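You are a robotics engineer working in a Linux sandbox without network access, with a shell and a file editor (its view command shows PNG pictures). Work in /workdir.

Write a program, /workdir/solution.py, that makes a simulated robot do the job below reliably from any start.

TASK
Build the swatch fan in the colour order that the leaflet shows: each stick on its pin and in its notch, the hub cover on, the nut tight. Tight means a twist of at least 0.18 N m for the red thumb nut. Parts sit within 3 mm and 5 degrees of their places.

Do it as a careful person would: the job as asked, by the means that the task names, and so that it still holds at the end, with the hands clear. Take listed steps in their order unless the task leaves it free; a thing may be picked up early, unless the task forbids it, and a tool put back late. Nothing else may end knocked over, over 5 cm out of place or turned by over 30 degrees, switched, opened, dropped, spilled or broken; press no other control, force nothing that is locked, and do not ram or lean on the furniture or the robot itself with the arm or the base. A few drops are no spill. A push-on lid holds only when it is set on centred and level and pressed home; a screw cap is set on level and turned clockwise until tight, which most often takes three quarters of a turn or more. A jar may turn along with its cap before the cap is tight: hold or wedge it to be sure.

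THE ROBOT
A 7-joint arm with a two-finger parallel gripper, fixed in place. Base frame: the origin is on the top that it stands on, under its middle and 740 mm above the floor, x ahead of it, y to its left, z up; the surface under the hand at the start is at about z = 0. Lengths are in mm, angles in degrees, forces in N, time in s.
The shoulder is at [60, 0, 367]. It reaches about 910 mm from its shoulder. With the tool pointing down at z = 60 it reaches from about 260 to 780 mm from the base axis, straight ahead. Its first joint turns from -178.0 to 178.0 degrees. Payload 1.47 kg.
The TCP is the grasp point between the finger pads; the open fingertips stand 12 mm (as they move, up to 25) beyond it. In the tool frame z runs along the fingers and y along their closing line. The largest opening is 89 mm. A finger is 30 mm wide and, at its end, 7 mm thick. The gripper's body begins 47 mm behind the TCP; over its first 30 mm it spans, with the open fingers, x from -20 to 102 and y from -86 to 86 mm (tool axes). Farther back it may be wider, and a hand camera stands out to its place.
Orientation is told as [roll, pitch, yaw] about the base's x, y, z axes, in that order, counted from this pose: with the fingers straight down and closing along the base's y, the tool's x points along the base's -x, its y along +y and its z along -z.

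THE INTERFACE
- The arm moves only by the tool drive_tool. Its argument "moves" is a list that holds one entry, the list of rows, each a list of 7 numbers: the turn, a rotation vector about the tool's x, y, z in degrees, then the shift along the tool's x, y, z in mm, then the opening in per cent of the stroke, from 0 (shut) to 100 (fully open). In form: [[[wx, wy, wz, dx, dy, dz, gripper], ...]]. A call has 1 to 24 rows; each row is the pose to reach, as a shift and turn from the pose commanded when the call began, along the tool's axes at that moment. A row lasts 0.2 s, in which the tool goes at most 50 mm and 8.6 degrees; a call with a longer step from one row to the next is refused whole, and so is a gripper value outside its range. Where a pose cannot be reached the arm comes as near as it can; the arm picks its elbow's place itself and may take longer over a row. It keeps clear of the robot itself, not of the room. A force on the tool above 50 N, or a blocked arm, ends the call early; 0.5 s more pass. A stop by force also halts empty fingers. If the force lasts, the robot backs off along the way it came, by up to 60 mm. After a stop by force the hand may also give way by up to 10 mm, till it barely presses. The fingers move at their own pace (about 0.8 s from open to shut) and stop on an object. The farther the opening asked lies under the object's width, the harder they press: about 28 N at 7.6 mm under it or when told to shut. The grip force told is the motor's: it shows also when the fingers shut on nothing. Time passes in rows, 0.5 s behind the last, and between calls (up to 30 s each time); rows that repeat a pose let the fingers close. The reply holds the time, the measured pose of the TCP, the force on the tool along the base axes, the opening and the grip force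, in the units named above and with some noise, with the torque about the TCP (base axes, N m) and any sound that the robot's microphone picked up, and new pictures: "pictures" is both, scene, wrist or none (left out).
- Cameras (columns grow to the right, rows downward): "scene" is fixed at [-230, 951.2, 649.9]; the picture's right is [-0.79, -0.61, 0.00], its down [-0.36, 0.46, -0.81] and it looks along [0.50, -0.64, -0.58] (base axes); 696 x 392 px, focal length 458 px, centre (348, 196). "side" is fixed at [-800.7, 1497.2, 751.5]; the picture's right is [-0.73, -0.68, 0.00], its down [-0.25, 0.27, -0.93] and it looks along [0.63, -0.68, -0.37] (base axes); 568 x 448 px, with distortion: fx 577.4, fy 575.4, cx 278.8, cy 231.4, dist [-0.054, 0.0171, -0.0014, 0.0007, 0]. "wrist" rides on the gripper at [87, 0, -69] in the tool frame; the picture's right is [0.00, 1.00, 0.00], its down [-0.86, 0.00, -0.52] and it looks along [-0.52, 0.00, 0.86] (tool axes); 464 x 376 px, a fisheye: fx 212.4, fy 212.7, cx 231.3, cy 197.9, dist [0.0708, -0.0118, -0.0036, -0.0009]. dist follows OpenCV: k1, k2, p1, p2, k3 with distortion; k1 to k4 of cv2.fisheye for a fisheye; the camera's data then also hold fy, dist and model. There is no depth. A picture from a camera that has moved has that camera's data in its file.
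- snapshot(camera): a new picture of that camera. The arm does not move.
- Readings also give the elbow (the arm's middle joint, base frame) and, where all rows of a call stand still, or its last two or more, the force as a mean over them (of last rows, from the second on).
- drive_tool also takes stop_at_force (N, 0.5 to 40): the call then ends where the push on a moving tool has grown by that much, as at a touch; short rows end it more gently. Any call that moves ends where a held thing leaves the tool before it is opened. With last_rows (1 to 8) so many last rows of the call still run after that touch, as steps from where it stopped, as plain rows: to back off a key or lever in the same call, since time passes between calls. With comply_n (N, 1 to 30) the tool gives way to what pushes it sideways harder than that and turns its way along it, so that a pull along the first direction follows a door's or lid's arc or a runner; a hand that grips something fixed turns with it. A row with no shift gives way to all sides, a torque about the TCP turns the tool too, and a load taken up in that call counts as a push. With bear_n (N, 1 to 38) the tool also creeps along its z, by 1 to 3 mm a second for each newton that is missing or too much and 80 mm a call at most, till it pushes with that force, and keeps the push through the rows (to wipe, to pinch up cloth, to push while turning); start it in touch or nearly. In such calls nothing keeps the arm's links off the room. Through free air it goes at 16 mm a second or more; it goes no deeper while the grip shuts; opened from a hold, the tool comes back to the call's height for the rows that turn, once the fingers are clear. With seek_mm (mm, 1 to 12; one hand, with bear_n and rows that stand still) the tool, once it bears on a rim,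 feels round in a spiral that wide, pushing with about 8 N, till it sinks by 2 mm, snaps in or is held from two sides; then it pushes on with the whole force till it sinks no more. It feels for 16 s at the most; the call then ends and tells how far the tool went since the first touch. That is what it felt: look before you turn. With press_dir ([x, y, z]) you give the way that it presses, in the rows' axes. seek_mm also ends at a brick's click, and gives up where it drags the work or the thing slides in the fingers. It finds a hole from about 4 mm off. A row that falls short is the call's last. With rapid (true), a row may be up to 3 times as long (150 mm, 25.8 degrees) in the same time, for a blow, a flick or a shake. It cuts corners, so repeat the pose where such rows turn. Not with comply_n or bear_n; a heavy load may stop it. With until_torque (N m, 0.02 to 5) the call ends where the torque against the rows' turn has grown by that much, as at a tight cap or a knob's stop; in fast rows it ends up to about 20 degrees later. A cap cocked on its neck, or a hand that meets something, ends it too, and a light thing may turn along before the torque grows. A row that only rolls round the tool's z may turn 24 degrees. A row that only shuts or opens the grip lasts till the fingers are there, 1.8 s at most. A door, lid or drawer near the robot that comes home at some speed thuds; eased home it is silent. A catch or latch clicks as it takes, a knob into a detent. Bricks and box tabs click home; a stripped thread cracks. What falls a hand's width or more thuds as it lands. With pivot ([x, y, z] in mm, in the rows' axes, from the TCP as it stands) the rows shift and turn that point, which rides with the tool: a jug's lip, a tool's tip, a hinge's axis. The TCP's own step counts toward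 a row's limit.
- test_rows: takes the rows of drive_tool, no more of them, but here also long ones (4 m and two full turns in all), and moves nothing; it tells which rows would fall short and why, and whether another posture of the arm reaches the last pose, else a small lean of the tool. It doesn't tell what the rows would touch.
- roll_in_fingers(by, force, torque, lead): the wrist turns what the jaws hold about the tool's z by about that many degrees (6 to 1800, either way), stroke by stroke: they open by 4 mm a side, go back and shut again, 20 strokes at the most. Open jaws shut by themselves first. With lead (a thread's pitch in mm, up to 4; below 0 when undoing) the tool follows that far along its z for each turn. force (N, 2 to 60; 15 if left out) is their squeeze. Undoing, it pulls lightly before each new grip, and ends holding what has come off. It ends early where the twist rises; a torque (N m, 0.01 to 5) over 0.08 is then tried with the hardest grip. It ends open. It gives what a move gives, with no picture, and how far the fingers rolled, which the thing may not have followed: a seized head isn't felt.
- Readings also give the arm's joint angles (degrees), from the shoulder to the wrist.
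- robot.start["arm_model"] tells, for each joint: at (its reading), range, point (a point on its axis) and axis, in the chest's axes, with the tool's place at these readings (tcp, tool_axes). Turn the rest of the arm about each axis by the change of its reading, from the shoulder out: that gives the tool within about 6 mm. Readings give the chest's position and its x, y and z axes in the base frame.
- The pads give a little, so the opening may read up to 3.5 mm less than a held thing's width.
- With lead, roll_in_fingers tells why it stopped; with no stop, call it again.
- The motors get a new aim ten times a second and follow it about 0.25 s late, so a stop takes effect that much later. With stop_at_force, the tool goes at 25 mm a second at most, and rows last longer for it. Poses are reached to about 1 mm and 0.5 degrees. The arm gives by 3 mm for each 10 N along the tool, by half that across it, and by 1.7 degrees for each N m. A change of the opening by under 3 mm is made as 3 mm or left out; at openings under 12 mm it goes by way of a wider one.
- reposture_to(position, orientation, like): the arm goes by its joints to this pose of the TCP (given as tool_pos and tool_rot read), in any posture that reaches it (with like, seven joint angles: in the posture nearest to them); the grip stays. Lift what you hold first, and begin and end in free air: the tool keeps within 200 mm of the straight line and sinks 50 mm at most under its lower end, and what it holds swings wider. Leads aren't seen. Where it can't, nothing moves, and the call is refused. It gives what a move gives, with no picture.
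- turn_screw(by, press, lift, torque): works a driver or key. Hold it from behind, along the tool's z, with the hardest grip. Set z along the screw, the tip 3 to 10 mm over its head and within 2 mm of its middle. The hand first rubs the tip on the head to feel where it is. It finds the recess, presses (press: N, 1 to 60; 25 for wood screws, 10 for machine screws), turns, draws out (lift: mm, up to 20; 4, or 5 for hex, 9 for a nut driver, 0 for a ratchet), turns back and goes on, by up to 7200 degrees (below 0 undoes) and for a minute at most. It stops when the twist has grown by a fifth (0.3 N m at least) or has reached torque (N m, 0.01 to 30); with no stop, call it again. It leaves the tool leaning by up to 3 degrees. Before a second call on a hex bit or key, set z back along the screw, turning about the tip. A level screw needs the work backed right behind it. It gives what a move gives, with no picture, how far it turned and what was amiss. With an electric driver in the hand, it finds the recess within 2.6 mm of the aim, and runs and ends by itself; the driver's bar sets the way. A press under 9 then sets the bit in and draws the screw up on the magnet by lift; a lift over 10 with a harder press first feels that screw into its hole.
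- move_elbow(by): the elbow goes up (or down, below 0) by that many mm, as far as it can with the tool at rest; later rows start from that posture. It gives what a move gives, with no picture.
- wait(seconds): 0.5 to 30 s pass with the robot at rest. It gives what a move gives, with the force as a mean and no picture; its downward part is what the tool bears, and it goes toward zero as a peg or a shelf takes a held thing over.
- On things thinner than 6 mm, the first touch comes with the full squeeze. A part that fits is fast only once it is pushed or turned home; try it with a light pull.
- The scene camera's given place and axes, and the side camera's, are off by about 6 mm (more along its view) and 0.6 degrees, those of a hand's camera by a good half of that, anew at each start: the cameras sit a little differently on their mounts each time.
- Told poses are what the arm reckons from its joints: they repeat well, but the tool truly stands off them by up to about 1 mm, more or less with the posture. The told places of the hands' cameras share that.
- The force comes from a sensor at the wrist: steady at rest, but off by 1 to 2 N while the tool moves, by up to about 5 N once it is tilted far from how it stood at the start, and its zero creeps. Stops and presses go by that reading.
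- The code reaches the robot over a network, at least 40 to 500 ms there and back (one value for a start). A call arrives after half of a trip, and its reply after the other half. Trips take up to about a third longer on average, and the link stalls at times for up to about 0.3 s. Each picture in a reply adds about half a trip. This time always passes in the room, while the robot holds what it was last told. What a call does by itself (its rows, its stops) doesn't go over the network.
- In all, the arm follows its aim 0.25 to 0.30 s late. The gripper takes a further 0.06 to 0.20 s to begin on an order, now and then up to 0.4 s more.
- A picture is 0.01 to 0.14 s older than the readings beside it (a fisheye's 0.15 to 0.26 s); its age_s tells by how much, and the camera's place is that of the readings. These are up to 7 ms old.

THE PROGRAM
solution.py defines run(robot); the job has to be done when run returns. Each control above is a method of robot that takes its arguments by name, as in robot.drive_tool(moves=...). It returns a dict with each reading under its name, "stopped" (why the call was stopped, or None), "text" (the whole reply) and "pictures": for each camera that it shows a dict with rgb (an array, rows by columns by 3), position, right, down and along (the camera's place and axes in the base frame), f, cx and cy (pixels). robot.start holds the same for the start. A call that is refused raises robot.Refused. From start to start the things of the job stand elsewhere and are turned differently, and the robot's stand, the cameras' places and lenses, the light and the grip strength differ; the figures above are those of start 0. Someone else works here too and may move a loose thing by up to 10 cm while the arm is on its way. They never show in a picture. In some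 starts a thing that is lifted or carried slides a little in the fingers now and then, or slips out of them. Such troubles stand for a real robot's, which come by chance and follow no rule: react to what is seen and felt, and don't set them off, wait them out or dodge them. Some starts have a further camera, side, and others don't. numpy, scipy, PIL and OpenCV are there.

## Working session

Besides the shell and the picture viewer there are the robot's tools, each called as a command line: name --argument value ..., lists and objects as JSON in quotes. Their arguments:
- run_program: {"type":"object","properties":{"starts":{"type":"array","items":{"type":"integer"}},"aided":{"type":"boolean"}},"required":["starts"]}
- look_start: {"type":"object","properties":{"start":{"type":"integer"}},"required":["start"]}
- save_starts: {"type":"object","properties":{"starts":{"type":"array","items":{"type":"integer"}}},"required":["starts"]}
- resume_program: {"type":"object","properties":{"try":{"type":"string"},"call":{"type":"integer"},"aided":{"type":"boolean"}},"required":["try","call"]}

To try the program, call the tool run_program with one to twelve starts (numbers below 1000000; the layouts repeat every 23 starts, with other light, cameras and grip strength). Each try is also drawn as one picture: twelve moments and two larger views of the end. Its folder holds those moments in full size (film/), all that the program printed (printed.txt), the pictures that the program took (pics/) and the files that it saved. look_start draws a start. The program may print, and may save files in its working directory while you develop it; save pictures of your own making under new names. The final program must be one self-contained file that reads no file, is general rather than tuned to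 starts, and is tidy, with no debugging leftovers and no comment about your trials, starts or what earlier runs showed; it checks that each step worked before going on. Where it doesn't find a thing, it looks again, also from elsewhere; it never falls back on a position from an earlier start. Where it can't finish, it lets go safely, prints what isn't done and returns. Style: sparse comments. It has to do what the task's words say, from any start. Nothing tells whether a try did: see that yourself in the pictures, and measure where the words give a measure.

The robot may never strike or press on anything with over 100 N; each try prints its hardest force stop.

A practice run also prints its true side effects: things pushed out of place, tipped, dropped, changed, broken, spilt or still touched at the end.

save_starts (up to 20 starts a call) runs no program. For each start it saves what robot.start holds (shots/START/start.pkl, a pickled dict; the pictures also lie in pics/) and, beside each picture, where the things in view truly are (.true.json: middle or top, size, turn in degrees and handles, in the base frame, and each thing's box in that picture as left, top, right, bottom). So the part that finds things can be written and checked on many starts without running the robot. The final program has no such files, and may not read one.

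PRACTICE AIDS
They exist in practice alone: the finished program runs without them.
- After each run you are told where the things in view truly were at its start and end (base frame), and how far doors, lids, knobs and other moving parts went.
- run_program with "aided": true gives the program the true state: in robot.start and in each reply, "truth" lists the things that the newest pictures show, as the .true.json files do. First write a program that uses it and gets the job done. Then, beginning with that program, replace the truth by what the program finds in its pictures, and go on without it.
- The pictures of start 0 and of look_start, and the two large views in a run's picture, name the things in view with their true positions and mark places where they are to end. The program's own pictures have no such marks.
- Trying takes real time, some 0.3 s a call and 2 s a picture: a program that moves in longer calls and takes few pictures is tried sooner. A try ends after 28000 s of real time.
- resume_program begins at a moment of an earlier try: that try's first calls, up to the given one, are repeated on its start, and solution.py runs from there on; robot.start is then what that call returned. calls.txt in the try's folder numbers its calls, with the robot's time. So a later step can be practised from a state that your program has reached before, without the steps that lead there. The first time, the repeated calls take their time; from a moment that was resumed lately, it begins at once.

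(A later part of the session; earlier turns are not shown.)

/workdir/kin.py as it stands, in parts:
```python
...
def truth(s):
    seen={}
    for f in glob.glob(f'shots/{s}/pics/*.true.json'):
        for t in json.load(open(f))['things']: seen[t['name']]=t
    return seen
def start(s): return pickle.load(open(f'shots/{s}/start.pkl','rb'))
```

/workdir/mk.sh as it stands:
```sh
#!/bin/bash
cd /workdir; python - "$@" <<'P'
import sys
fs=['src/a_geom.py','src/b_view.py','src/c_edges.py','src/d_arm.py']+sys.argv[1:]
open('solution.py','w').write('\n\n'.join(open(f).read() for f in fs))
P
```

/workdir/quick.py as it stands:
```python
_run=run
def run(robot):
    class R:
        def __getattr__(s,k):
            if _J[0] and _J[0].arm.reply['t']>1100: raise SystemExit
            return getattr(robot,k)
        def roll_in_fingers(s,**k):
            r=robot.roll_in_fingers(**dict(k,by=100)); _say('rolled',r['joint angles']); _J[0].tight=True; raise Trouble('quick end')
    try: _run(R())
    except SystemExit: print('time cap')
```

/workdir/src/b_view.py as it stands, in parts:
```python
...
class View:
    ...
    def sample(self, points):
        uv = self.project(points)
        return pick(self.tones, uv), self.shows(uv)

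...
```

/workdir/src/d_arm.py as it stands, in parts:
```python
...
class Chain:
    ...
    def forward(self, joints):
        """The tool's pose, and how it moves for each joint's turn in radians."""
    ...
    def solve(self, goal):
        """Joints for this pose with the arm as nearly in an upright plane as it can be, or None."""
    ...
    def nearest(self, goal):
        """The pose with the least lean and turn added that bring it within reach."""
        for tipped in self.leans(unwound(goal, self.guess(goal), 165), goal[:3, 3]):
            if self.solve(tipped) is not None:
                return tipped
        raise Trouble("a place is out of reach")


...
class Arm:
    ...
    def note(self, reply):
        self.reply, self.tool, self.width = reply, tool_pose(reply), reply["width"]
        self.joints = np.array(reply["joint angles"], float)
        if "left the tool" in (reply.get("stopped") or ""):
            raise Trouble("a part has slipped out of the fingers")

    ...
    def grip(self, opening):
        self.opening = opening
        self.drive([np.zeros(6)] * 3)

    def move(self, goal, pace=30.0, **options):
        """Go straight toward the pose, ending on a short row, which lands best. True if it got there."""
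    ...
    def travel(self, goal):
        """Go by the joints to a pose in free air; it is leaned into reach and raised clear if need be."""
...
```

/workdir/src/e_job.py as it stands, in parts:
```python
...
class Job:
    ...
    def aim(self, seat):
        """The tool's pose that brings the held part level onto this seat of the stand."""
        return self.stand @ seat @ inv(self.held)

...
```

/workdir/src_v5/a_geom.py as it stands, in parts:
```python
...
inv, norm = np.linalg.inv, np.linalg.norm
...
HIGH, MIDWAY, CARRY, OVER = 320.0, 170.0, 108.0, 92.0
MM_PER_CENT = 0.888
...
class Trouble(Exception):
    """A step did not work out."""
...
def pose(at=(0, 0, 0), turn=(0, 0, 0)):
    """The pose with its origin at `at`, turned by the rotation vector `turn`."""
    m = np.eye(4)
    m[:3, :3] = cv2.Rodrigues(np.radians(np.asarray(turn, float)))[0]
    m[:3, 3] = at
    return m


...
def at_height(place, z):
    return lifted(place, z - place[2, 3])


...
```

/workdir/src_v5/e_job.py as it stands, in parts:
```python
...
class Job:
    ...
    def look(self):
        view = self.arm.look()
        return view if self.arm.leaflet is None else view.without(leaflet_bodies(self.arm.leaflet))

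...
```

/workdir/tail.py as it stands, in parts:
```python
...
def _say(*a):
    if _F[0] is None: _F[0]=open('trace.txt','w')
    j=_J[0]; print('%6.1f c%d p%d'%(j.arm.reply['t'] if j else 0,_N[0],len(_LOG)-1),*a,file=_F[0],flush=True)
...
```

run_program --starts '[29,8,20,41]'

```text
start 29: the program ran to its end; ended at 689 s after 318 calls; force stops 0; side effects: none; picture: runs/027_start29/film.png
truly, at the start (base frame, mm): swatch stand middle [432.0, 114.0, 27.0], turned -139.0 degrees; blue swatch stick middle [740.0, 290.0, 17.0], turned -53.0 degrees; red swatch stick middle [713.0, 269.0, 17.0], turned -53.0 degrees; black swatch stick middle [686.0, 248.0, 17.0], turned -53.0 degrees; yellow swatch stick middle [659.0, 228.0, 17.0], turned -53.0 degrees; pink swatch stick middle [632.0, 207.0, 17.0], turned -53.0 degrees; hub cover middle [614.0, 342.0, 12.0], turned -143.0 degrees; green swatch stick middle [353.0, -90.0, 17.0], turned -43.0 degrees; brown swatch stick middle [330.0, -115.0, 17.0], turned -43.0 degrees; orange swatch stick middle [306.0, -140.0, 17.0], turned -43.0 degrees; purple swatch stick middle [283.0, -165.0, 17.0], turned -43.0 degrees; teal swatch stick middle [260.0, -189.0, 17.0], turned -43.0 degrees; red thumb nut middle [241.0, -38.0, 11.0], turned 70.0 degrees; swatch fan leaflet middle [601.0, -189.0, 133.0], turned -136.0 degrees; grey swatch tray middle [275.0, -110.0, 9.0], turned -133.0 degrees
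truly, at the end (base frame, mm): swatch stand middle [431.0, 114.0, 27.0], turned -138.0 degrees; blue swatch stick middle [462.0, 54.0, 25.0], turned -58.0 degrees; red swatch stick middle [493.0, 195.0, 25.0], turned 33.0 degrees; black swatch stick middle [344.0, 62.0, 25.0], turned -129.0 degrees; yellow swatch stick middle [509.0, 134.0, 25.0], turned -3.0 degrees; pink swatch stick middle [403.0, 39.0, 25.0], turned -93.0 degrees; hub cover middle [408.0, 140.0, 34.0], turned -63.0 degrees; green swatch stick middle [502.0, 103.0, 25.0], turned -21.0 degrees; brown swatch stick middle [371.0, 46.0, 25.0], turned -112.0 degrees; orange swatch stick middle [506.0, 166.0, 25.0], turned 15.0 degrees; purple swatch stick middle [434.0, 42.0, 25.0], turned -75.0 degrees; teal swatch stick middle [486.0, 76.0, 25.0], turned -39.0 degrees; red thumb nut middle [408.0, 140.0, 49.0], turned 110.0 degrees; grey swatch tray middle [276.0, -109.0, 9.0], turned -133.0 degrees; white swatch tray middle [659.0, 283.0, 9.0], turned -142.0 degrees; swatch fan leaflet middle [601.0, -189.0, 133.0], turned -136.0 degrees
The fan is built and the nut is tight.

start 8: the program ran to its end; ended at 692 s after 303 calls; force stops 0; side effects: none; picture: runs/027_start8/film.png
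truly, at the start (base frame, mm): swatch stand middle [174.0, 369.0, 27.0], turned 11.0 degrees; blue swatch stick middle [338.0, 673.0, 17.0], turned -3.0 degrees; red swatch stick middle [336.0, 639.0, 17.0], turned -3.0 degrees; black swatch stick middle [334.0, 605.0, 17.0], turned -3.0 degrees; yellow swatch stick middle [332.0, 571.0, 17.0], turned -3.0 degrees; pink swatch stick middle [330.0, 537.0, 17.0], turned -3.0 degrees; hub cover middle [216.0, 612.0, 12.0], turned -93.0 degrees; green swatch stick middle [315.0, 163.0, 17.0], turned 6.0 degrees; brown swatch stick middle [318.0, 130.0, 17.0], turned 6.0 degrees; orange swatch stick middle [321.0, 96.0, 17.0], turned 6.0 degrees; purple swatch stick middle [325.0, 62.0, 17.0], turned 6.0 degrees; teal swatch stick middle [328.0, 28.0, 17.0], turned 6.0 degrees; red thumb nut middle [218.0, 129.0, 11.0], turned -24.0 degrees; white swatch tray middle [291.0, 607.0, 9.0], turned -93.0 degrees
truly, at the end (base frame, mm): swatch stand middle [173.0, 368.0, 27.0], turned 11.0 degrees; blue swatch stick middle [177.0, 435.0, 25.0], turned 92.0 degrees; red swatch stick middle [78.0, 331.0, 25.0], turned -178.0 degrees; black swatch stick middle [275.0, 368.0, 25.0], turned 20.0 degrees; yellow swatch stick middle [96.0, 391.0, 25.0], turned 146.0 degrees; pink swatch stick middle [237.0, 418.0, 25.0], turned 56.0 degrees; hub cover middle [180.0, 334.0, 34.0], turned 92.0 degrees; green swatch stick middle [118.0, 414.0, 25.0], turned 128.0 degrees; brown swatch stick middle [259.0, 396.0, 25.0], turned 38.0 degrees; orange swatch stick middle [82.0, 362.0, 25.0], turned 164.0 degrees; purple swatch stick middle [208.0, 431.0, 25.0], turned 74.0 degrees; teal swatch stick middle [145.0, 429.0, 25.0],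 turned 110.0 degrees; red thumb nut middle [180.0, 334.0, 49.0], turned -7.0 degrees; grey swatch tray middle [278.0, 91.0, 9.0], turned -84.0 degrees; white swatch tray middle [291.0, 607.0, 9.0], turned -93.0 degrees; swatch fan leaflet middle [561.0, 175.0, 133.0], turned -84.0 degrees
truly, parts that move: pink mailer front wall turns from 90 (shut) to 0 (open) degrees: 0 at the start, 0 to 0 on the way, 0 at the end
The fan is built and the nut is tight.

start 20: the program ran to its end; ended at 704 s after 298 calls; force stops 0; side effects: none; picture: runs/027_start20/film.png
truly, at the start (base frame, mm): swatch stand middle [224.0, 360.0, 27.0], turned -92.0 degrees; blue swatch stick middle [337.0, 677.0, 17.0], turned 1.0 degrees; red swatch stick middle [338.0, 643.0, 17.0], turned 1.0 degrees; black swatch stick middle [338.0, 609.0, 17.0], turned 1.0 degrees; yellow swatch stick middle [339.0, 575.0, 17.0], turned 1.0 degrees; pink swatch stick middle [339.0, 541.0, 17.0], turned 1.0 degrees; hub cover middle [220.0, 606.0, 12.0], turned -89.0 degrees; green swatch stick middle [311.0, 139.0, 17.0], turned -1.0 degrees; brown swatch stick middle [311.0, 105.0, 17.0], turned -1.0 degrees; orange swatch stick middle [310.0, 71.0, 17.0], turned -1.0 degrees; purple swatch stick middle [309.0, 37.0, 17.0], turned -1.0 degrees; teal swatch stick middle [309.0, 4.0, 17.0], turned -1.0 degrees; red thumb nut middle [366.0, 208.0, 7.0], turned 12.0 degrees; swatch fan leaflet middle [540.0, 250.0, 133.0], turned -92.0 degrees; grey swatch tray middle [267.0, 72.0, 9.0], turned -91.0 degrees; white swatch tray middle [295.0, 608.0, 9.0], turned -89.0 degrees
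truly, at the end (base frame, mm): swatch stand middle [224.0, 360.0, 27.0], turned -91.0 degrees; blue swatch stick middle [290.0, 342.0, 25.0], turned -10.0 degrees; red swatch stick middle [208.0, 460.0, 25.0], turned 80.0 degrees; black swatch stick middle [203.0, 260.0, 25.0], turned -83.0 degrees; yellow swatch stick middle [263.0, 431.0, 25.0], turned 44.0 degrees; pink swatch stick middle [260.0, 287.0, 25.0], turned -46.0 degrees; hub cover middle [190.0, 361.0, 34.0], turned -1.0 degrees; green swatch stick middle [281.0, 405.0, 25.0], turned 26.0 degrees; brown swatch stick middle [234.0, 269.0, 25.0], turned -64.0 degrees; orange swatch stick middle [238.0, 450.0, 25.0], turned 62.0 degrees; purple swatch stick middle [279.0, 312.0, 25.0], turned -28.0 degrees; teal swatch stick middle [290.0, 374.0, 25.0], turned 8.0 degrees; red thumb nut middle [190.0, 360.0, 49.0], turned 5.0 degrees; white swatch tray middle [295.0, 608.0, 9.0], turned -89.0 degrees; grey swatch tray middle [267.0, 72.0, 9.0], turned -91.0 degrees; swatch fan leaflet middle [540.0, 250.0, 133.0], turned -92.0 degrees
The fan is built and the nut is tight.

start 41: the program ran to its end; ended at 665 s after 300 calls; force stops 0; side effects: none; picture: runs/027_start41/film.png
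truly, at the start (base frame, mm): swatch stand middle [224.0, 353.0, 27.0], turned -84.0 degrees; blue swatch stick middle [340.0, 677.0, 17.0], turned -3.0 degrees; red swatch stick middle [338.0, 643.0, 17.0], turned -3.0 degrees; black swatch stick middle [336.0, 609.0, 17.0], turned -3.0 degrees; yellow swatch stick middle [334.0, 575.0, 17.0], turned -3.0 degrees; pink swatch stick middle [332.0, 541.0, 17.0], turned -3.0 degrees; hub cover middle [218.0, 616.0, 12.0], turned -93.0 degrees; green swatch stick middle [343.0, 163.0, 17.0], turned -2.0 degrees; brown swatch stick middle [342.0, 129.0, 17.0], turned -2.0 degrees; orange swatch stick middle [341.0, 95.0, 17.0], turned -2.0 degrees; purple swatch stick middle [339.0, 61.0, 17.0], turned -2.0 degrees; teal swatch stick middle [338.0, 27.0, 17.0], turned -2.0 degrees; red thumb nut middle [249.0, 128.0, 11.0], turned -101.0 degrees; white swatch tray middle [293.0, 612.0, 9.0], turned -93.0 degrees
truly, at the end (base frame, mm): swatch stand middle [222.0, 353.0, 27.0], turned -84.0 degrees; blue swatch stick middle [289.0, 345.0, 25.0], turned -3.0 degrees; red swatch stick middle [192.0, 450.0, 25.0], turned 87.0 degrees; black swatch stick middle [215.0, 251.0, 25.0], turned -75.0 degrees; yellow swatch stick middle [251.0, 428.0, 25.0], turned 51.0 degrees; pink swatch stick middle [267.0, 286.0, 25.0], turned -39.0 degrees; hub cover middle [188.0, 349.0, 34.0], turned 7.0 degrees; green swatch stick middle [272.0, 405.0, 25.0], turned 33.0 degrees; brown swatch stick middle [244.0, 265.0, 25.0], turned -57.0 degrees; orange swatch stick middle [224.0, 444.0, 25.0], turned 69.0 degrees; purple swatch stick middle [283.0, 314.0, 25.0], turned -21.0 degrees; teal swatch stick middle [285.0, 376.0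, 25.0], turned 15.0 degrees; red thumb nut middle [188.0, 349.0, 49.0], turned -115.0 degrees; grey swatch tray middle [297.0, 99.0, 9.0], turned -92.0 degrees; white swatch tray middle [293.0, 612.0, 9.0], turned -93.0 degrees; swatch fan leaflet middle [557.0, 204.0, 133.0], turned -91.0 degrees
The fan is built and the nut is tight.
```

View /workdir/runs/027_start29/film.png

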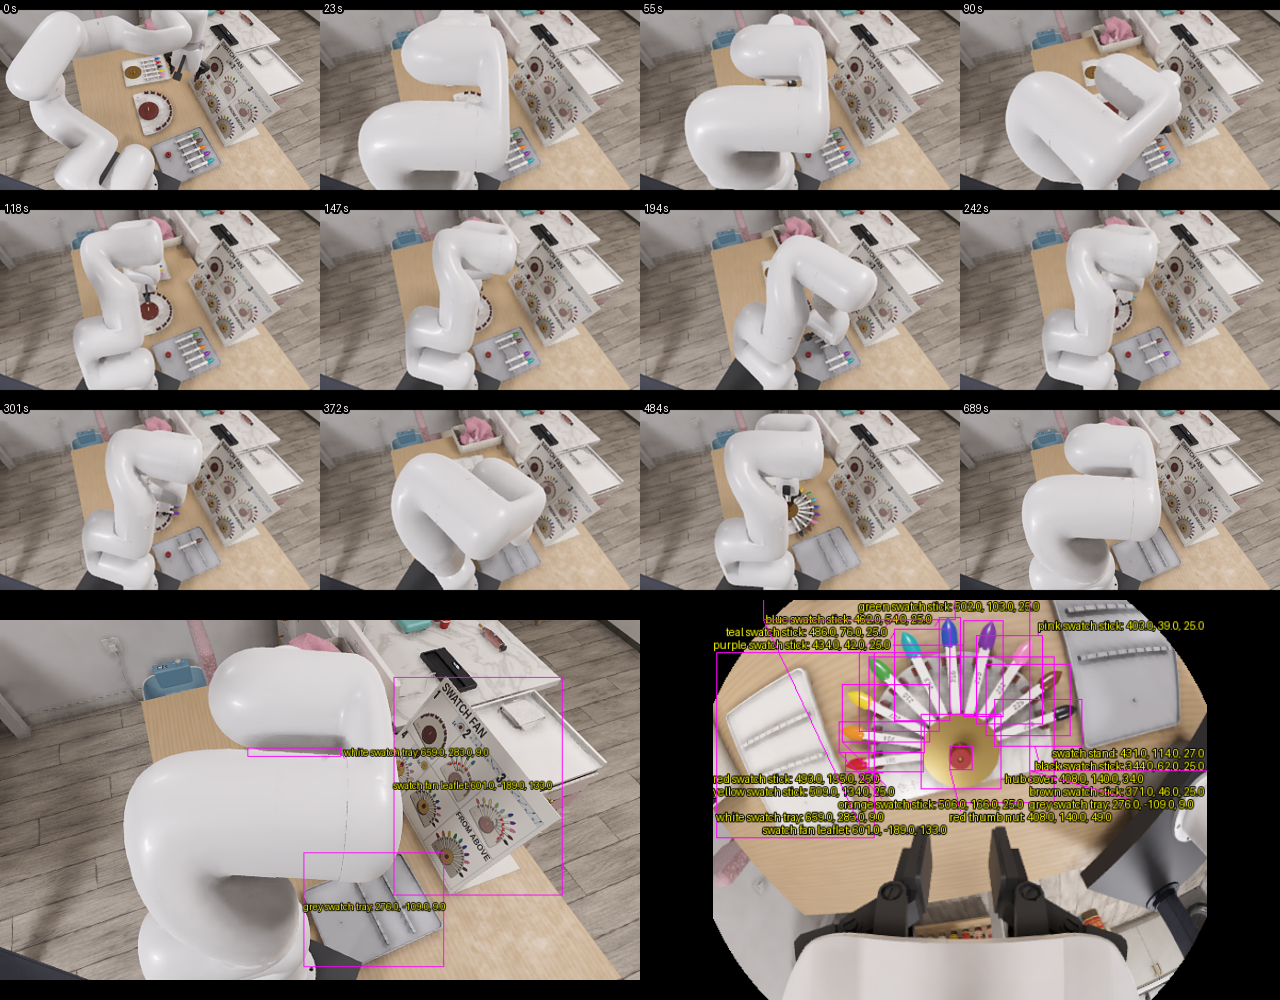

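```bash
cd /workdir; cp solution.py good_v1.py; ls runs/027_start29; tail -40 runs/027_start29/calls.txt | cut -c1-220; cat runs/027_start29/printed.txt
```

```text
calls.txt
film
film.png
pics
printed.txt
solution.py
279 492.5 s drive_tool
280 493.9 s drive_tool
281 494.9 s drive_tool
282 497.5 s reposture_to
283 498.5 s drive_tool
284 499.6 s drive_tool
285 500.6 s drive_tool
286 501.5 s drive_tool
287 503.9 s drive_tool
288 505.6 s drive_tool
289 567.8 s roll_in_fingers
290 630.0 s roll_in_fingers
291 652.6 s roll_in_fingers
292 654.2 s drive_tool
293 655.8 s drive_tool
294 657.8 s drive_tool
295 659.0 s drive_tool
296 660.2 s drive_tool
297 661.4 s drive_tool
298 662.6 s drive_tool
299 663.8 s drive_tool
300 665.0 s drive_tool
301 666.2 s drive_tool
302 667.5 s drive_tool
303 668.7 s drive_tool
304 669.9 s drive_tool
305 671.1 s drive_tool
306 672.3 s drive_tool
307 673.5 s drive_tool
308 674.7 s drive_tool
309 675.9 s drive_tool
310 677.1 s drive_tool
311 678.3 s drive_tool
312 679.5 s drive_tool
313 681.5 s drive_tool
314 682.7 s drive_tool
315 684.1 s drive_tool
316 685.7 s drive_tool
317 686.7 s drive_tool
318 688.6 s drive_tool
The fan is built and the nut is tight.
```

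```bash
cd /workdir; ls runs | tr '\n' ' '; echo; grep -l "left the tool\|has left the fingers\|slipped out" runs/*/trace.txt runs/*/printed.txt 2>/dev/null; grep -n -B6 -A10 "left the tool" runs/022_start20/trace.txt | cut -c1-260 | head -90
```

```text
003_start3 004_start0 005_start10 006_start0 007_start0 008_start15 009_start21 010_start16 011_start16 012_start16 013_start16 014_start16 015_start16 016_start16 017_start16 018_start16 019_start16 020_start0 020_start2 021_start1 021_start10 021_start11 021_start13 021_start3 021_start4 021_start5 021_start7 022_start11 022_start12 022_start14 022_start15 022_start17 022_start18 022_start19 022_start20 022_start22 022_start6 022_start8 022_start9 023_start15 023_start8 024_start11 024_start14 024_start18 024_start19 024_start20 024_start22 024_start28 024_start29 024_start30 024_start31 024_start4 024_start8 026_start29 026_start32 026_start33 026_start34 026_start35 026_start36 026_start38 026_start39 026_start40 026_start44 026_start53 026_start8 027_start20 027_start29 027_start41 027_start8 
runs/022_start20/trace.txt
runs/022_start20/printed.txt
810-1018.8 c576 p173 sits blue stick True
811-1018.8 c576 p173 inspect 11 seated
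812-1024.4 c577 p173 travel [369.0, 151.0, 92.0] lean 0 [21, 10, 5, 155, -3, 16, -66]
813-1025.4 c578 p174 spot thumb nut [365.6, 208.4, 4.4, -0.6, -0.1, 0.0]
814-1028.0 c580 p175 fit pick 0.87 [0.1, 0.0, -2.6, 0.5, 0.3, 0.0]
815-1032.5 c582 p175 grip 0 -> 25.7 G=21.6 F=[0.2, -0.3, -0.2]
816:1035.2 c584 p175 note STOP stopped in row 3: the held thing left the tool F=[0.1, -0.3, -0.4] M=[0.07, 0.02, 0.0] 
817-1035.2 c584 p175 move SHORT [-0.2, 0.2, 0.1, 0.0, -0.0, -0.0] [30.0, 10.0, 4.0, 150.0, -2.0, 21.0, -59.0]
818-1035.2 c584 p175 pick thumb nut held [0.2, -0.0, -28.3, -0.1, 0.0, -0.0]
819-1037.2 c585 p175 travel [190.0, 362.0, 108.0] lean 0 [66, 12, 4, 147, -3, 22, 2]
820-1038.2 c586 p176 !! install Trouble the thumb nut has left the fingers [189.9, 361.2, 107.9, -0.2, -0.3, -109.6] [68.2, 11.4, 1.9, 146.7, -1.2, 22.2, 0.7] []
821-1039.8 c587 p176 grip 35.0 -> 34.7 G=0.0 F=[0.3, -0.3, -0.3]
822-1042.1 c588 p176 travel [170.0, 362.0, 138.0] lean 0 [77, 5, -3, 148, 1, 27, 74]
823-1043.1 c589 p177 spot_stand [189.7, 361.5, -0.1, -0.0, 0.0, -91.0] 0.97
824-1043.1 c589 p177 fit sits 0.98 [-0.0, -0.2, -0.0, -0.0, 0.0, 0.1]
825-1043.1 c589 p177 sits red stick True
826-1043.1 c589 p177 fit sits 0.98 [0.0, 0.4, -0.0, -0.0, 0.0, 0.2]
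--
1324-2065.4 c1005 p336 travel [213.0, 664.0, 92.0] lean 0 [78, 60, -2, 64, 2, 56, 161]
1325-2066.4 c1006 p337 spot hub cover [219.4, 607.8, 4.1, -0.2, 0.0, 0.0]
1326-2067.4 c1007 p337 travel [214.0, 664.0, 92.0] lean 0 [78, 60, -2, 64, 2, 56, 161]
1327-2068.4 c1008 p338 spot hub cover [219.6, 607.8, 4.1, -0.1, 0.0, 0.0]
1328-2071.0 c1010 p339 fit pick 1.00 [-0.2, -0.2, -0.1, 0.3, -0.0, 0.0]
1329-2075.3 c1012 p339 grip 0 -> 26.7 G=21.9 F=[0.5, 0.6, -0.3]
1330:2077.0 c1013 p339 note STOP stopped in row 4: the held thing left the tool F=[0.6, 0.5, -0.6] M=[-0.07, 0.07, -0.03] 
1331-2077.0 c1013 p339 move SHORT [-0.3, 0.4, 0.1, -0.0, 0.0, -0.0] [76.0, 53.0, -0.0, 85.0, 1.0, 42.0, 160.0]
1332-2078.3 c1014 p339 pick hub cover held [0.2, -0.0, -30.2, -0.1, -0.0, 0.0]
1333-2080.7 c1015 p339 travel [190.0, 361.0, 108.0] lean 0 [68, 11, 2, 147, -2, 22, 73]
1334-2081.7 c1016 p340 !! install Trouble the hub cover has left the fingers [189.6, 361.2, 107.6, -0.5, 0.3, 179.1] [68.5, 11.4, 1.7, 146.9, -1.9, 21.8, 72.9] []
1335-2083.6 c1017 p340 grip 40.0 -> 40.0 G=0.0 F=[0.6, 0.6, -0.5]
1336-2084.5 c1018 p340 travel [169.0, 361.0, 139.0] lean 0 [70, 5, 3, 148, -1, 27, 75]
1337-2085.5 c1019 p341 spot_stand [190.1, 361.3, -0.3, -0.0, 0.0, -90.7] 0.94
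1338-2085.5 c1019 p341 fit sits 0.99 [0.1, -0.3, -0.0, -0.0, 0.0, 0.2]
1339-2085.5 c1019 p341 sits red stick True
1340-2085.5 c1019 p341 fit sits 1.00 [-0.0, 0.2, 0.1, -0.0, -0.0, 0.3]
```

```bash
cd /workdir; cat dev.py; cat resume.py; cat x1.py; cat ed.py; cat t25.py
```

```text
import sys,time,pickle,json,glob,os
GAMMA=float(os.environ.get('GAMMA',2.2))
exec(''.join(open('/workdir/src/'+f).read() for f in ('a_geom.py','b_view.py','c_edges.py','d_arm.py','e_job.py')))
from kin import start,truth
import vis
np.set_printoptions(precision=2,suppress=True,linewidth=170)
def tp(T,name):
    t=T.get(name)
    if t is None: return None
    m=level([*t['centre'][:2],0],t['yaw'])
    if 'stand' in name: return m@pose([0,-34.5,0])
    if 'leaflet' in name: return m@pose([0,-97.2,0])
    if 'stick' in name: return m@pose([-57,0,0])
    if 'tray' in name: return m@pose(turn=90*Z)
    return m
CAM=np.eye(4); CAM[:3,:3]=Rotation.from_matrix(np.array([[0,1,0],[-.857,0,-.515],[-.515,0,.857]]).T).as_matrix(); CAM[:3,3]=(87,0,-69)
def lv(f,width=88.8,mount=np.eye(4)):
    v=View(vis.load(f[:-4] if f.endswith('.png') else f))
    if v.fisheye:
        v.pose=v.told@mount; v.tool=v.told@inv(CAM)
        v=v.without([apply(v.tool,b) for b in hand_bodies(width)])
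    return v
def six(m): return np.r_[m[:3,3],turn_of(m)]
def overlay(v,items,scale=3,crop=None,mask=True):
    im=v.rgb.copy()
    if mask: im[v.mask==0]=im[v.mask==0]*0.7+np.array([0,0,60])
    im=cv2.resize(im.clip(0,255).astype(np.uint8),None,fx=scale,fy=scale,interpolation=cv2.INTER_CUBIC)
    P=lambda uv:tuple(int(round(((c+.5)*scale-.5)*8)) for c in uv)
    for o,place in items:
        p,uv,n,ok,_=o.measure(v,v.pose,place,2)
        for a,b,k in zip(v.project(apply(place,p)),uv,ok):
            if k: cv2.line(im,P(a),P(b),(255,0,255),1,cv2.LINE_AA,3)
            cv2.circle(im,P(a),9,(0,255,0) if k else (255,0,0),-1,cv2.LINE_AA,3)
    if crop is not None:
        c,w,h=crop; u,vv=(v.project(np.array(c,float))*scale).astype(int); w*=scale;h*=scale
        im=np.pad(im,((h,h),(w,w),(0,0)))[max(0,vv+h-h//2):vv+h+h//2,max(0,u+w-w//2):u+w+w//2]
    return im
def sheet(ims,cols,name='/workdir/m0.png'):
    h=max(i.shape[0] for i in ims); w=max(i.shape[1] for i in ims)
    W=np.zeros((h*((len(ims)+cols-1)//cols),w*cols,3),np.uint8)
    for k,i in enumerate(ims): W[k//cols*h:k//cols*h+i.shape[0],k%cols*w:k%cols*w+i.shape[1]]=i
    cv2.imwrite(name,W[...,::-1])
def logviews(run):
    out=[]
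    for tag,r,mount in pickle.load(open(glob.glob(f'/workdir/runs/{run}_*')[0]+'/log.pkl','rb')):
        v=View(r['pictures']['wrist']); v.pose=v.told@mount; v.tool=tool_pose(r); v.width=r['width']; v.tag=tag
        v=v.without([apply(v.tool,b) for b in hand_bodies(r['width'])]); v.truth={t['name']:t for t in r.get('truth') or []}
        out.append(v)
    return out

STICKS={c:stick_pattern(c) for c in COLOURS}; COVER=cover_pattern(); NUT=nut_pattern()
STICK_EDGES=stick_outline(); COVER_EDGES=cover_outline(); NUT_EDGES=nut_outline()
def mk(st,k):
    v=View(st['pictures'][k])
    if k=='wrist': v=v.without([apply(tool_pose(st),b) for b in hand_bodies(st['width'])])
    return v
def log(run):
    d=glob.glob(f"/workdir/runs/{run}"+("" if "_" in run else "_*"))[0]; out=[]
    with open(d+'/log.pkl','rb') as f:
        while True:
            try: tag,r,mount,stand,held=pickle.load(f)
            except EOFError: break
            v=View(r['pictures']['wrist']); v.pose=v.told@mount; v.tool=tool_pose(r); v.width=r['width']; v.tag=tag
            v=v.without([apply(v.tool,b) for b in hand_bodies(r['width'])]); v.truth={t['name']:t for t in r.get('truth') or []}
            v.stand,v.held,v.reply=stand,held,r
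            out.append(v)
    return out
def rawlog(run):
    d=glob.glob(f"/workdir/runs/{run}"+("" if "_" in run else "_*"))[0]
    if not os.path.exists(d+'/log.pkl'): return
    with open(d+'/log.pkl','rb') as f:
        while True:
            try: yield pickle.load(f)
            except EOFError: return
class Lazy:
    def __init__(s,e):
        s.tag,s.reply,s.mount,s.stand,s.held=e; s.tool=tool_pose(s.reply); s.width=s.reply['width']
        s.truth={t['name']:t for t in s.reply.get('truth') or []}
    def view(s):
        v=View(s.reply['pictures']['wrist']); v.pose=v.told@s.mount
        v=v.without([apply(s.tool,b) for b in hand_bodies(s.width)]); v.tool=s.tool; return v
def lazy(run): return [Lazy(e) for e in rawlog(run)]
def _restore(robot,path):
    st=_pk.load(open(path,'rb'))
    robot.start['arm_model']=st['start']['arm_model']
    robot.start['pictures']={k:robot.snapshot(camera=k)['pictures'][k] for k in ('scene',)}
    j=Job(robot); by={p.name:p for p in j.parts}
    j.stand,j.trays,j.held=st['stand'],st['trays'],st['held']
    if 'places' in st:
        for p,m in zip(j.parts,st['places']): p.place=m
        for i,s in st['seats'].items(): j.parts[i].seat=s; j.seated.append(j.parts[i])
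    else:
        j.parts=[by[n] for n,*_ in st['parts']]; j.seated=[by[n] for n in st['seated']]
        for n,a,b,c in st['parts']: by[n].place,by[n].home,by[n].seat=a,b,c
    j.arm.mount,j.arm.leaflet,j.arm.opening=st['mount'],st['leaflet'],st['opening']
    j.survey=lambda:None
    return j
def _tr(j,name):
    for t in j.arm.reply.get('truth') or []:
        if name in t['name']: return t['centre'],t.get('yaw'),t.get('tilt')
def _put(self, stick):
    k=self.parts.index(stick); arm=self.arm
    self.bring_over(stick, stick.seat, 12)
    off=(1.7 if k<8 else 0)*heading(k*80.0)
    place=self.stand@stick.seat@pose(off)
    goal=place@inv(self.held)
    res=lambda: np.round(apply(inv(self.stand@stick.seat),(arm.tool@self.held)[:3,3]),2).tolist()
    arm.go(lifted(goal,8)); r0=res()
    arm.move(lifted(goal,-3),pace=1.6,stop_at_force=3); r1=res(); t0=arm.reply['t']
    down=(-arm.tool[2,:3]).tolist()
    if k%2==0:
        arm.drive([np.zeros(6)]*2,bear_n=4,seek_mm=2.5,press_dir=down)
    else:
        pts=np.vstack([ring(0.9,0,8),ring(1.8,0,14),[(0,0,0)]*2])@arm.tool[:3,:3]
        arm.drive([np.r_[0,0,0,p] for p in pts],bear_n=3,press_dir=down)
    _say('EXP',k,'seek' if k%2==0 else 'wiggle',np.round(off,1).tolist(),r0,r1,res(),'dt %.1f'%(arm.reply['t']-t0),arm.reply['contact_force'],np.round(arm.joints).tolist(),arm.reply['stopped'])
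Job.put_stick=_put
def _confirm(self,part):
    v=self.look(); self.find_in(v,part); self.sits(part,v)
    _say('EXP truth',[(t['centre'],t['yaw'],t['tilt']) for t in self.arm.reply['truth'] if t['name'] in (part.colour+' swatch stick','swatch stand')]); 
    if part is self.parts[9]: raise SystemExit
    return True
Job.confirm=_confirm
_run2=run
def run(robot):
    try: _run2(robot)
    except SystemExit: pass
def sub(f,a,b):
    s=open(f).read(); assert s.count(a)==1,(f,s.count(a),a[:60]); open(f,'w').write(s.replace(a,b))
def between(f,a,b,new):
    s=open(f).read(); i=s.index(a); j=s.index(b,i); open(f,'w').write(s[:i]+new+s[j:])
A,B,C,D,E=['/workdir/src/'+f for f in ('a_geom.py','b_view.py','c_edges.py','d_arm.py','e_job.py')]
from dev import *
import re
for d in sorted(glob.glob('runs/02[46]_start*')):
    run=d[5:]; tr=open(d+'/trace.txt').read()
    if 'pick thumb nut' not in tr: continue
    a=tr.index('===== hub cover'); s=tr[a:]
    spot=re.findall(r'spot thumb nut \[(.*?)\]',s)[-1].split(',')[2]
    pk=re.search(r'fit pick (\S+) \[(.*?)\]',s); held=re.search(r'held \[(.*?)\]',s)[1].split(',')[:3]
    su=[x.split(',')[:3:2] for x in re.findall(r'size_up \S+ \[(.*?)\]',s)]
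    L=[Lazy(e) for e in rawlog(run)][-9:]
    e=[l for l in L if l.held is not None and 'red thumb nut' in l.truth and l.truth['red thumb nut']['centre'][2]>55]
    tt=[np.round(apply(DOWN@inv(l.tool),np.array(l.truth['red thumb nut']['centre'])-7*Z),1).tolist() for l in e]
    print(run[4:],'spot z',spot,'pick',pk[1],pk[2].split(',')[2],'held',held,su,'true',tt[-1:], 'lower',re.findall(r'lower (\S+)',s),re.findall(r'coax (.*)',s))
```

save_starts --starts '[100,101,102,103,104,105,106,107,108,109,110,111,112,113,114,115,116,117,118,119]'

```text
shots/100: start.pkl, pics/000_scene.true.json, pics/000_wrist.true.json, pics/000_side.true.json
shots/101: start.pkl, pics/000_scene.true.json, pics/000_wrist.true.json, pics/000_side.true.json
shots/102: start.pkl, pics/000_scene.true.json, pics/000_wrist.true.json, pics/000_side.true.json
shots/103: start.pkl, pics/000_scene.true.json, pics/000_wrist.true.json, pics/000_side.true.json
shots/104: start.pkl, pics/000_scene.true.json, pics/000_wrist.true.json, pics/000_side.true.json
shots/105: start.pkl, pics/000_scene.true.json, pics/000_wrist.true.json, pics/000_side.true.json
shots/106: start.pkl, pics/000_scene.true.json, pics/000_wrist.true.json, pics/000_side.true.json
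shots/107: start.pkl, pics/000_scene.true.json, pics/000_wrist.true.json, pics/000_side.true.json
shots/108: start.pkl, pics/000_scene.true.json, pics/000_wrist.true.json, pics/000_side.true.json
shots/109: start.pkl, pics/000_scene.true.json, pics/000_wrist.true.json, pics/000_side.true.json
shots/110: start.pkl, pics/000_scene.true.json, pics/000_wrist.true.json, pics/000_side.true.json
shots/111: start.pkl, pics/000_scene.true.json, pics/000_wrist.true.json, pics/000_side.true.json
shots/112: start.pkl, pics/000_scene.true.json, pics/000_wrist.true.json, pics/000_side.true.json
shots/113: start.pkl, pics/000_scene.true.json, pics/000_wrist.true.json, pics/000_side.true.json
shots/114: start.pkl, pics/000_scene.true.json, pics/000_wrist.true.json, pics/000_side.true.json
shots/115: start.pkl, pics/000_scene.true.json, pics/000_wrist.true.json, pics/000_side.true.json
shots/116: start.pkl, pics/000_scene.true.json, pics/000_wrist.true.json, pics/000_side.true.json
shots/117: start.pkl, pics/000_scene.true.json, pics/000_wrist.true.json, pics/000_side.true.json
shots/118: start.pkl, pics/000_scene.true.json, pics/000_wrist.true.json, pics/000_side.true.json
shots/119: start.pkl, pics/000_scene.true.json, pics/000_wrist.true.json, pics/000_side.true.json
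```

save_starts --starts '[120,121,122,123,124,125,126,127,128,129,130,131,132,133,134,135,136,137,138,139]'

```text
shots/120: start.pkl, pics/000_scene.true.json, pics/000_wrist.true.json, pics/000_side.true.json
shots/121: start.pkl, pics/000_scene.true.json, pics/000_wrist.true.json, pics/000_side.true.json
shots/122: start.pkl, pics/000_scene.true.json, pics/000_wrist.true.json, pics/000_side.true.json
shots/123: start.pkl, pics/000_scene.true.json, pics/000_wrist.true.json, pics/000_side.true.json
shots/124: start.pkl, pics/000_scene.true.json, pics/000_wrist.true.json, pics/000_side.true.json
shots/125: start.pkl, pics/000_scene.true.json, pics/000_wrist.true.json, pics/000_side.true.json
shots/126: start.pkl, pics/000_scene.true.json, pics/000_wrist.true.json, pics/000_side.true.json
shots/127: start.pkl, pics/000_scene.true.json, pics/000_wrist.true.json, pics/000_side.true.json
shots/128: start.pkl, pics/000_scene.true.json, pics/000_wrist.true.json, pics/000_side.true.json
shots/129: start.pkl, pics/000_scene.true.json, pics/000_wrist.true.json, pics/000_side.true.json
shots/130: start.pkl, pics/000_scene.true.json, pics/000_wrist.true.json, pics/000_side.true.json
shots/131: start.pkl, pics/000_scene.true.json, pics/000_wrist.true.json, pics/000_side.true.json
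shots/132: start.pkl, pics/000_scene.true.json, pics/000_wrist.true.json, pics/000_side.true.json
shots/133: start.pkl, pics/000_scene.true.json, pics/000_wrist.true.json, pics/000_side.true.json
shots/134: start.pkl, pics/000_scene.true.json, pics/000_wrist.true.json, pics/000_side.true.json
shots/135: start.pkl, pics/000_scene.true.json, pics/000_wrist.true.json, pics/000_side.true.json
shots/136: start.pkl, pics/000_scene.true.json, pics/000_wrist.true.json, pics/000_side.true.json
shots/137: start.pkl, pics/000_scene.true.json, pics/000_wrist.true.json, pics/000_side.true.json
shots/138: start.pkl, pics/000_scene.true.json, pics/000_wrist.true.json, pics/000_side.true.json
shots/139: start.pkl, pics/000_scene.true.json, pics/000_wrist.true.json, pics/000_side.true.json
```

```bash
cd /workdir; cat kin.py | head -30; cat > t26.py <<'E'
from dev import *
for s in sorted(int(x) for x in os.listdir('shots') if x.isdigit()):
    T=truth(s); out=[]
    for n,t in T.items():
        z=t['centre'][2]
        if 'swatch stick' in n and abs(z-17)>1.1 or 'hub cover' in n and abs(z-12)>1.1 or 'thumb nut' in n and abs(z-11)>1.1 or (t.get('tilt') or 0)>3: out.append((n,t['centre'],t.get('tilt')))
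    if out: print(s,s%23,out)
E
python t26.py
```

```text
import numpy as np, pickle, json, glob
from scipy.spatial.transform import Rotation as Rot
R0=np.diag([-1.,1,-1])
def rot(rpy): return Rot.from_euler('xyz',rpy,degrees=True).as_matrix()@R0
class Kin:
    def __init__(s,start):
        m=start['arm_model']; s.at=np.array(m['at']); s.lim=np.array(m['range']); 
        C=np.array(start['chest axes']).T; o=np.array(start['chest position'])
        s.pt=np.array(m['point'])@C.T+o; s.ax=np.array(m['axis'])@C.T; s.ax/=np.linalg.norm(s.ax,axis=1)[:,None]
        s.tcp=C@np.array(m['tcp'])+o; s.Rt=C@np.array(m['tool_axes']).T
    def fk(s,q):
        R=np.eye(3); t=np.zeros(3); pts=[]; axs=[]
        for i in range(7):
            pts.append(R@s.pt[i]+t); axs.append(R@s.ax[i])
            Q=Rot.from_rotvec(s.ax[i]*np.radians(q[i]-s.at[i])).as_matrix()
            t=t+R@(s.pt[i]-Q@s.pt[i]); R=R@Q
        return R@s.tcp+t,R@s.Rt,np.array(pts),np.array(axs)
def truth(s):
    seen={}
    for f in glob.glob(f'shots/{s}/pics/*.true.json'):
        for t in json.load(open(f))['things']: seen[t['name']]=t
    return seen
def start(s): return pickle.load(open(f'shots/{s}/start.pkl','rb'))
0 0 [('red thumb nut', [360.0, 218.0, 7.0], 0)]
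1 1 [('red thumb nut', [319.0, 207.0, 7.0], 0)]
20 20 [('red thumb nut', [366.0, 208.0, 7.0], 0)]
23 0 [('red thumb nut', [360.0, 218.0, 7.0], 0)]
24 1 [('red thumb nut', [319.0, 207.0, 7.0], 0)]
46 0 [('red thumb nut', [360.0, 218.0, 7.0], 0)]
47 1 [('red thumb nut', [319.0, 207.0, 7.0], 0)]
66 20 [('red thumb nut', [366.0, 208.0, 7.0], 0)]
69 0 [('red thumb nut', [360.0, 218.0, 7.0], 0)]
112 20 [('red thumb nut', [366.0, 208.0, 7.0], 0)]
115 0 [('red thumb nut', [360.0, 218.0, 7.0], 0)]
116 1 [('red thumb nut', [319.0, 207.0, 7.0], 0)]
117 2 [('e-file charging dock plug', [493.0, 373.0, 70.0], 90)]
135 20 [('red thumb nut', [366.0, 208.0, 7.0], 0)]
138 0 [('red thumb nut', [360.0, 218.0, 7.0], 0)]
139 1 [('red thumb nut', [319.0, 207.0, 7.0], 0)]
```

```bash
cd /workdir; cat > t27.py <<'E'
from dev import *
rows=[]
for s in sorted(int(x) for x in os.listdir('shots') if x.isdigit()):
    T=truth(s)
    work=[np.array(t['centre'][:2]) for n,t in T.items() if 'swatch stick' in n or 'swatch stand' in n or 'hub cover' in n or 'thumb nut' in n]
    for n,t in T.items():
        if any(k in n for k in('swatch','hub cover','thumb nut')): continue
        c=np.array(t['centre']); sz=np.array(t.get('size',[0,0,0]))
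        if c[2]+sz[2]/2<0: continue
        d=min(norm(c[:2]-w) for w in work)
        rows.append((round(d-max(sz[:2])/2),round(d),s,s%23,n,c.tolist(),sz.tolist(),t.get('yaw')))
rows.sort()
print(len(rows)); 
for r in rows[:45]: print(r)
print(collections.Counter(r[4] for r in rows))
E
python t27.py
```

```text
2
(211, 211, 117, 2, 'pink staff t-shirt', [239.0, 374.0, 49.0], [0, 0, 0], None)
(280, 300, 117, 2, 'e-file charging dock plug', [493.0, 373.0, 70.0], [36.0, 40.0, 43.0], 135.0)
Counter({'pink staff t-shirt': 1, 'e-file charging dock plug': 1})
```

```bash
cd /workdir; cat > chaos.py <<'E'
import random as _rd
_plan={}; _rng=_rd.Random()
_pick0=Job.pick
def _pick(self,part):
    _pick0(self,part)
    arm=self.arm
    if not _plan:
        _rng.seed(str(self.robot.start['tool_pos'])+str(self.robot.start['pictures']['scene']['position'])+SALT); _plan[None]=0
        for k in _rng.sample(range(10),NSTICK): _plan[self.parts[k]]=1
        for p,q in ((self.cover,PCOVER),(self.nut,PNUT)):
            if _rng.random()<q: _plan[p]=1
    if not _plan.pop(part,0): return
    top=arm.tool.copy(); mode='lift' if _rng.random()<PLIFT else 'carry'
    if mode=='lift':
        z0=(part.place@inv(self.held))[2,3]; h=_rng.uniform(30,top[2,3]-z0)
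        arm.move(at_height(top,z0+h-25)); goal=at_height(top,z0+h+25)
    else:
        over=self.aim(part.seat); over[:3,3]=self.stand[:3,3]+CARRY*Z
        end=arm.chain.solve(arm.chain.nearest(over)); f=_rng.uniform(0.15,1)
        q0=arm.joints.copy(); 
        a=arm.chain.forward(q0+(end-q0)*(f-0.08))[0]; b=arm.chain.forward(q0+(end-q0)*min(1,f+0.08))[0]
        arm.travel(at_height(a,CARRY)); goal=pose((b-a)[:3,3]*[1,1,0])@arm.tool
    step=inv(arm.tool)@goal; op=(part.width+12)/MM_PER_CENT
    arm.note(self.robot.drive_tool(moves=[[[0,0,0,*map(float,s*step[:3,3]),op] for s in (0.25,0.5,0.75,1)]]))
    arm.grip(0); arm.look()
    _say('DROP',part.name,mode,np.round(arm.tool[:3,3]).tolist(),[(t['centre'],t['yaw'],t['tilt']) for t in arm.reply.get('truth') or [] if t['name'] in ('%s swatch stick'%part.colour,part.name,'red '+part.name)])
    raise Trouble('chaos drop')
Job.pick=_pick
SALT,NSTICK,PCOVER,PNUT,PLIFT='a',4,0.4,0.6,0.65
E
sed -i 's/>1100/>1500/' quick.py
./mk.sh src/e_job.py tail.py chaos.py quick.py; python -c "import solution"
```

```text
(no output)
```

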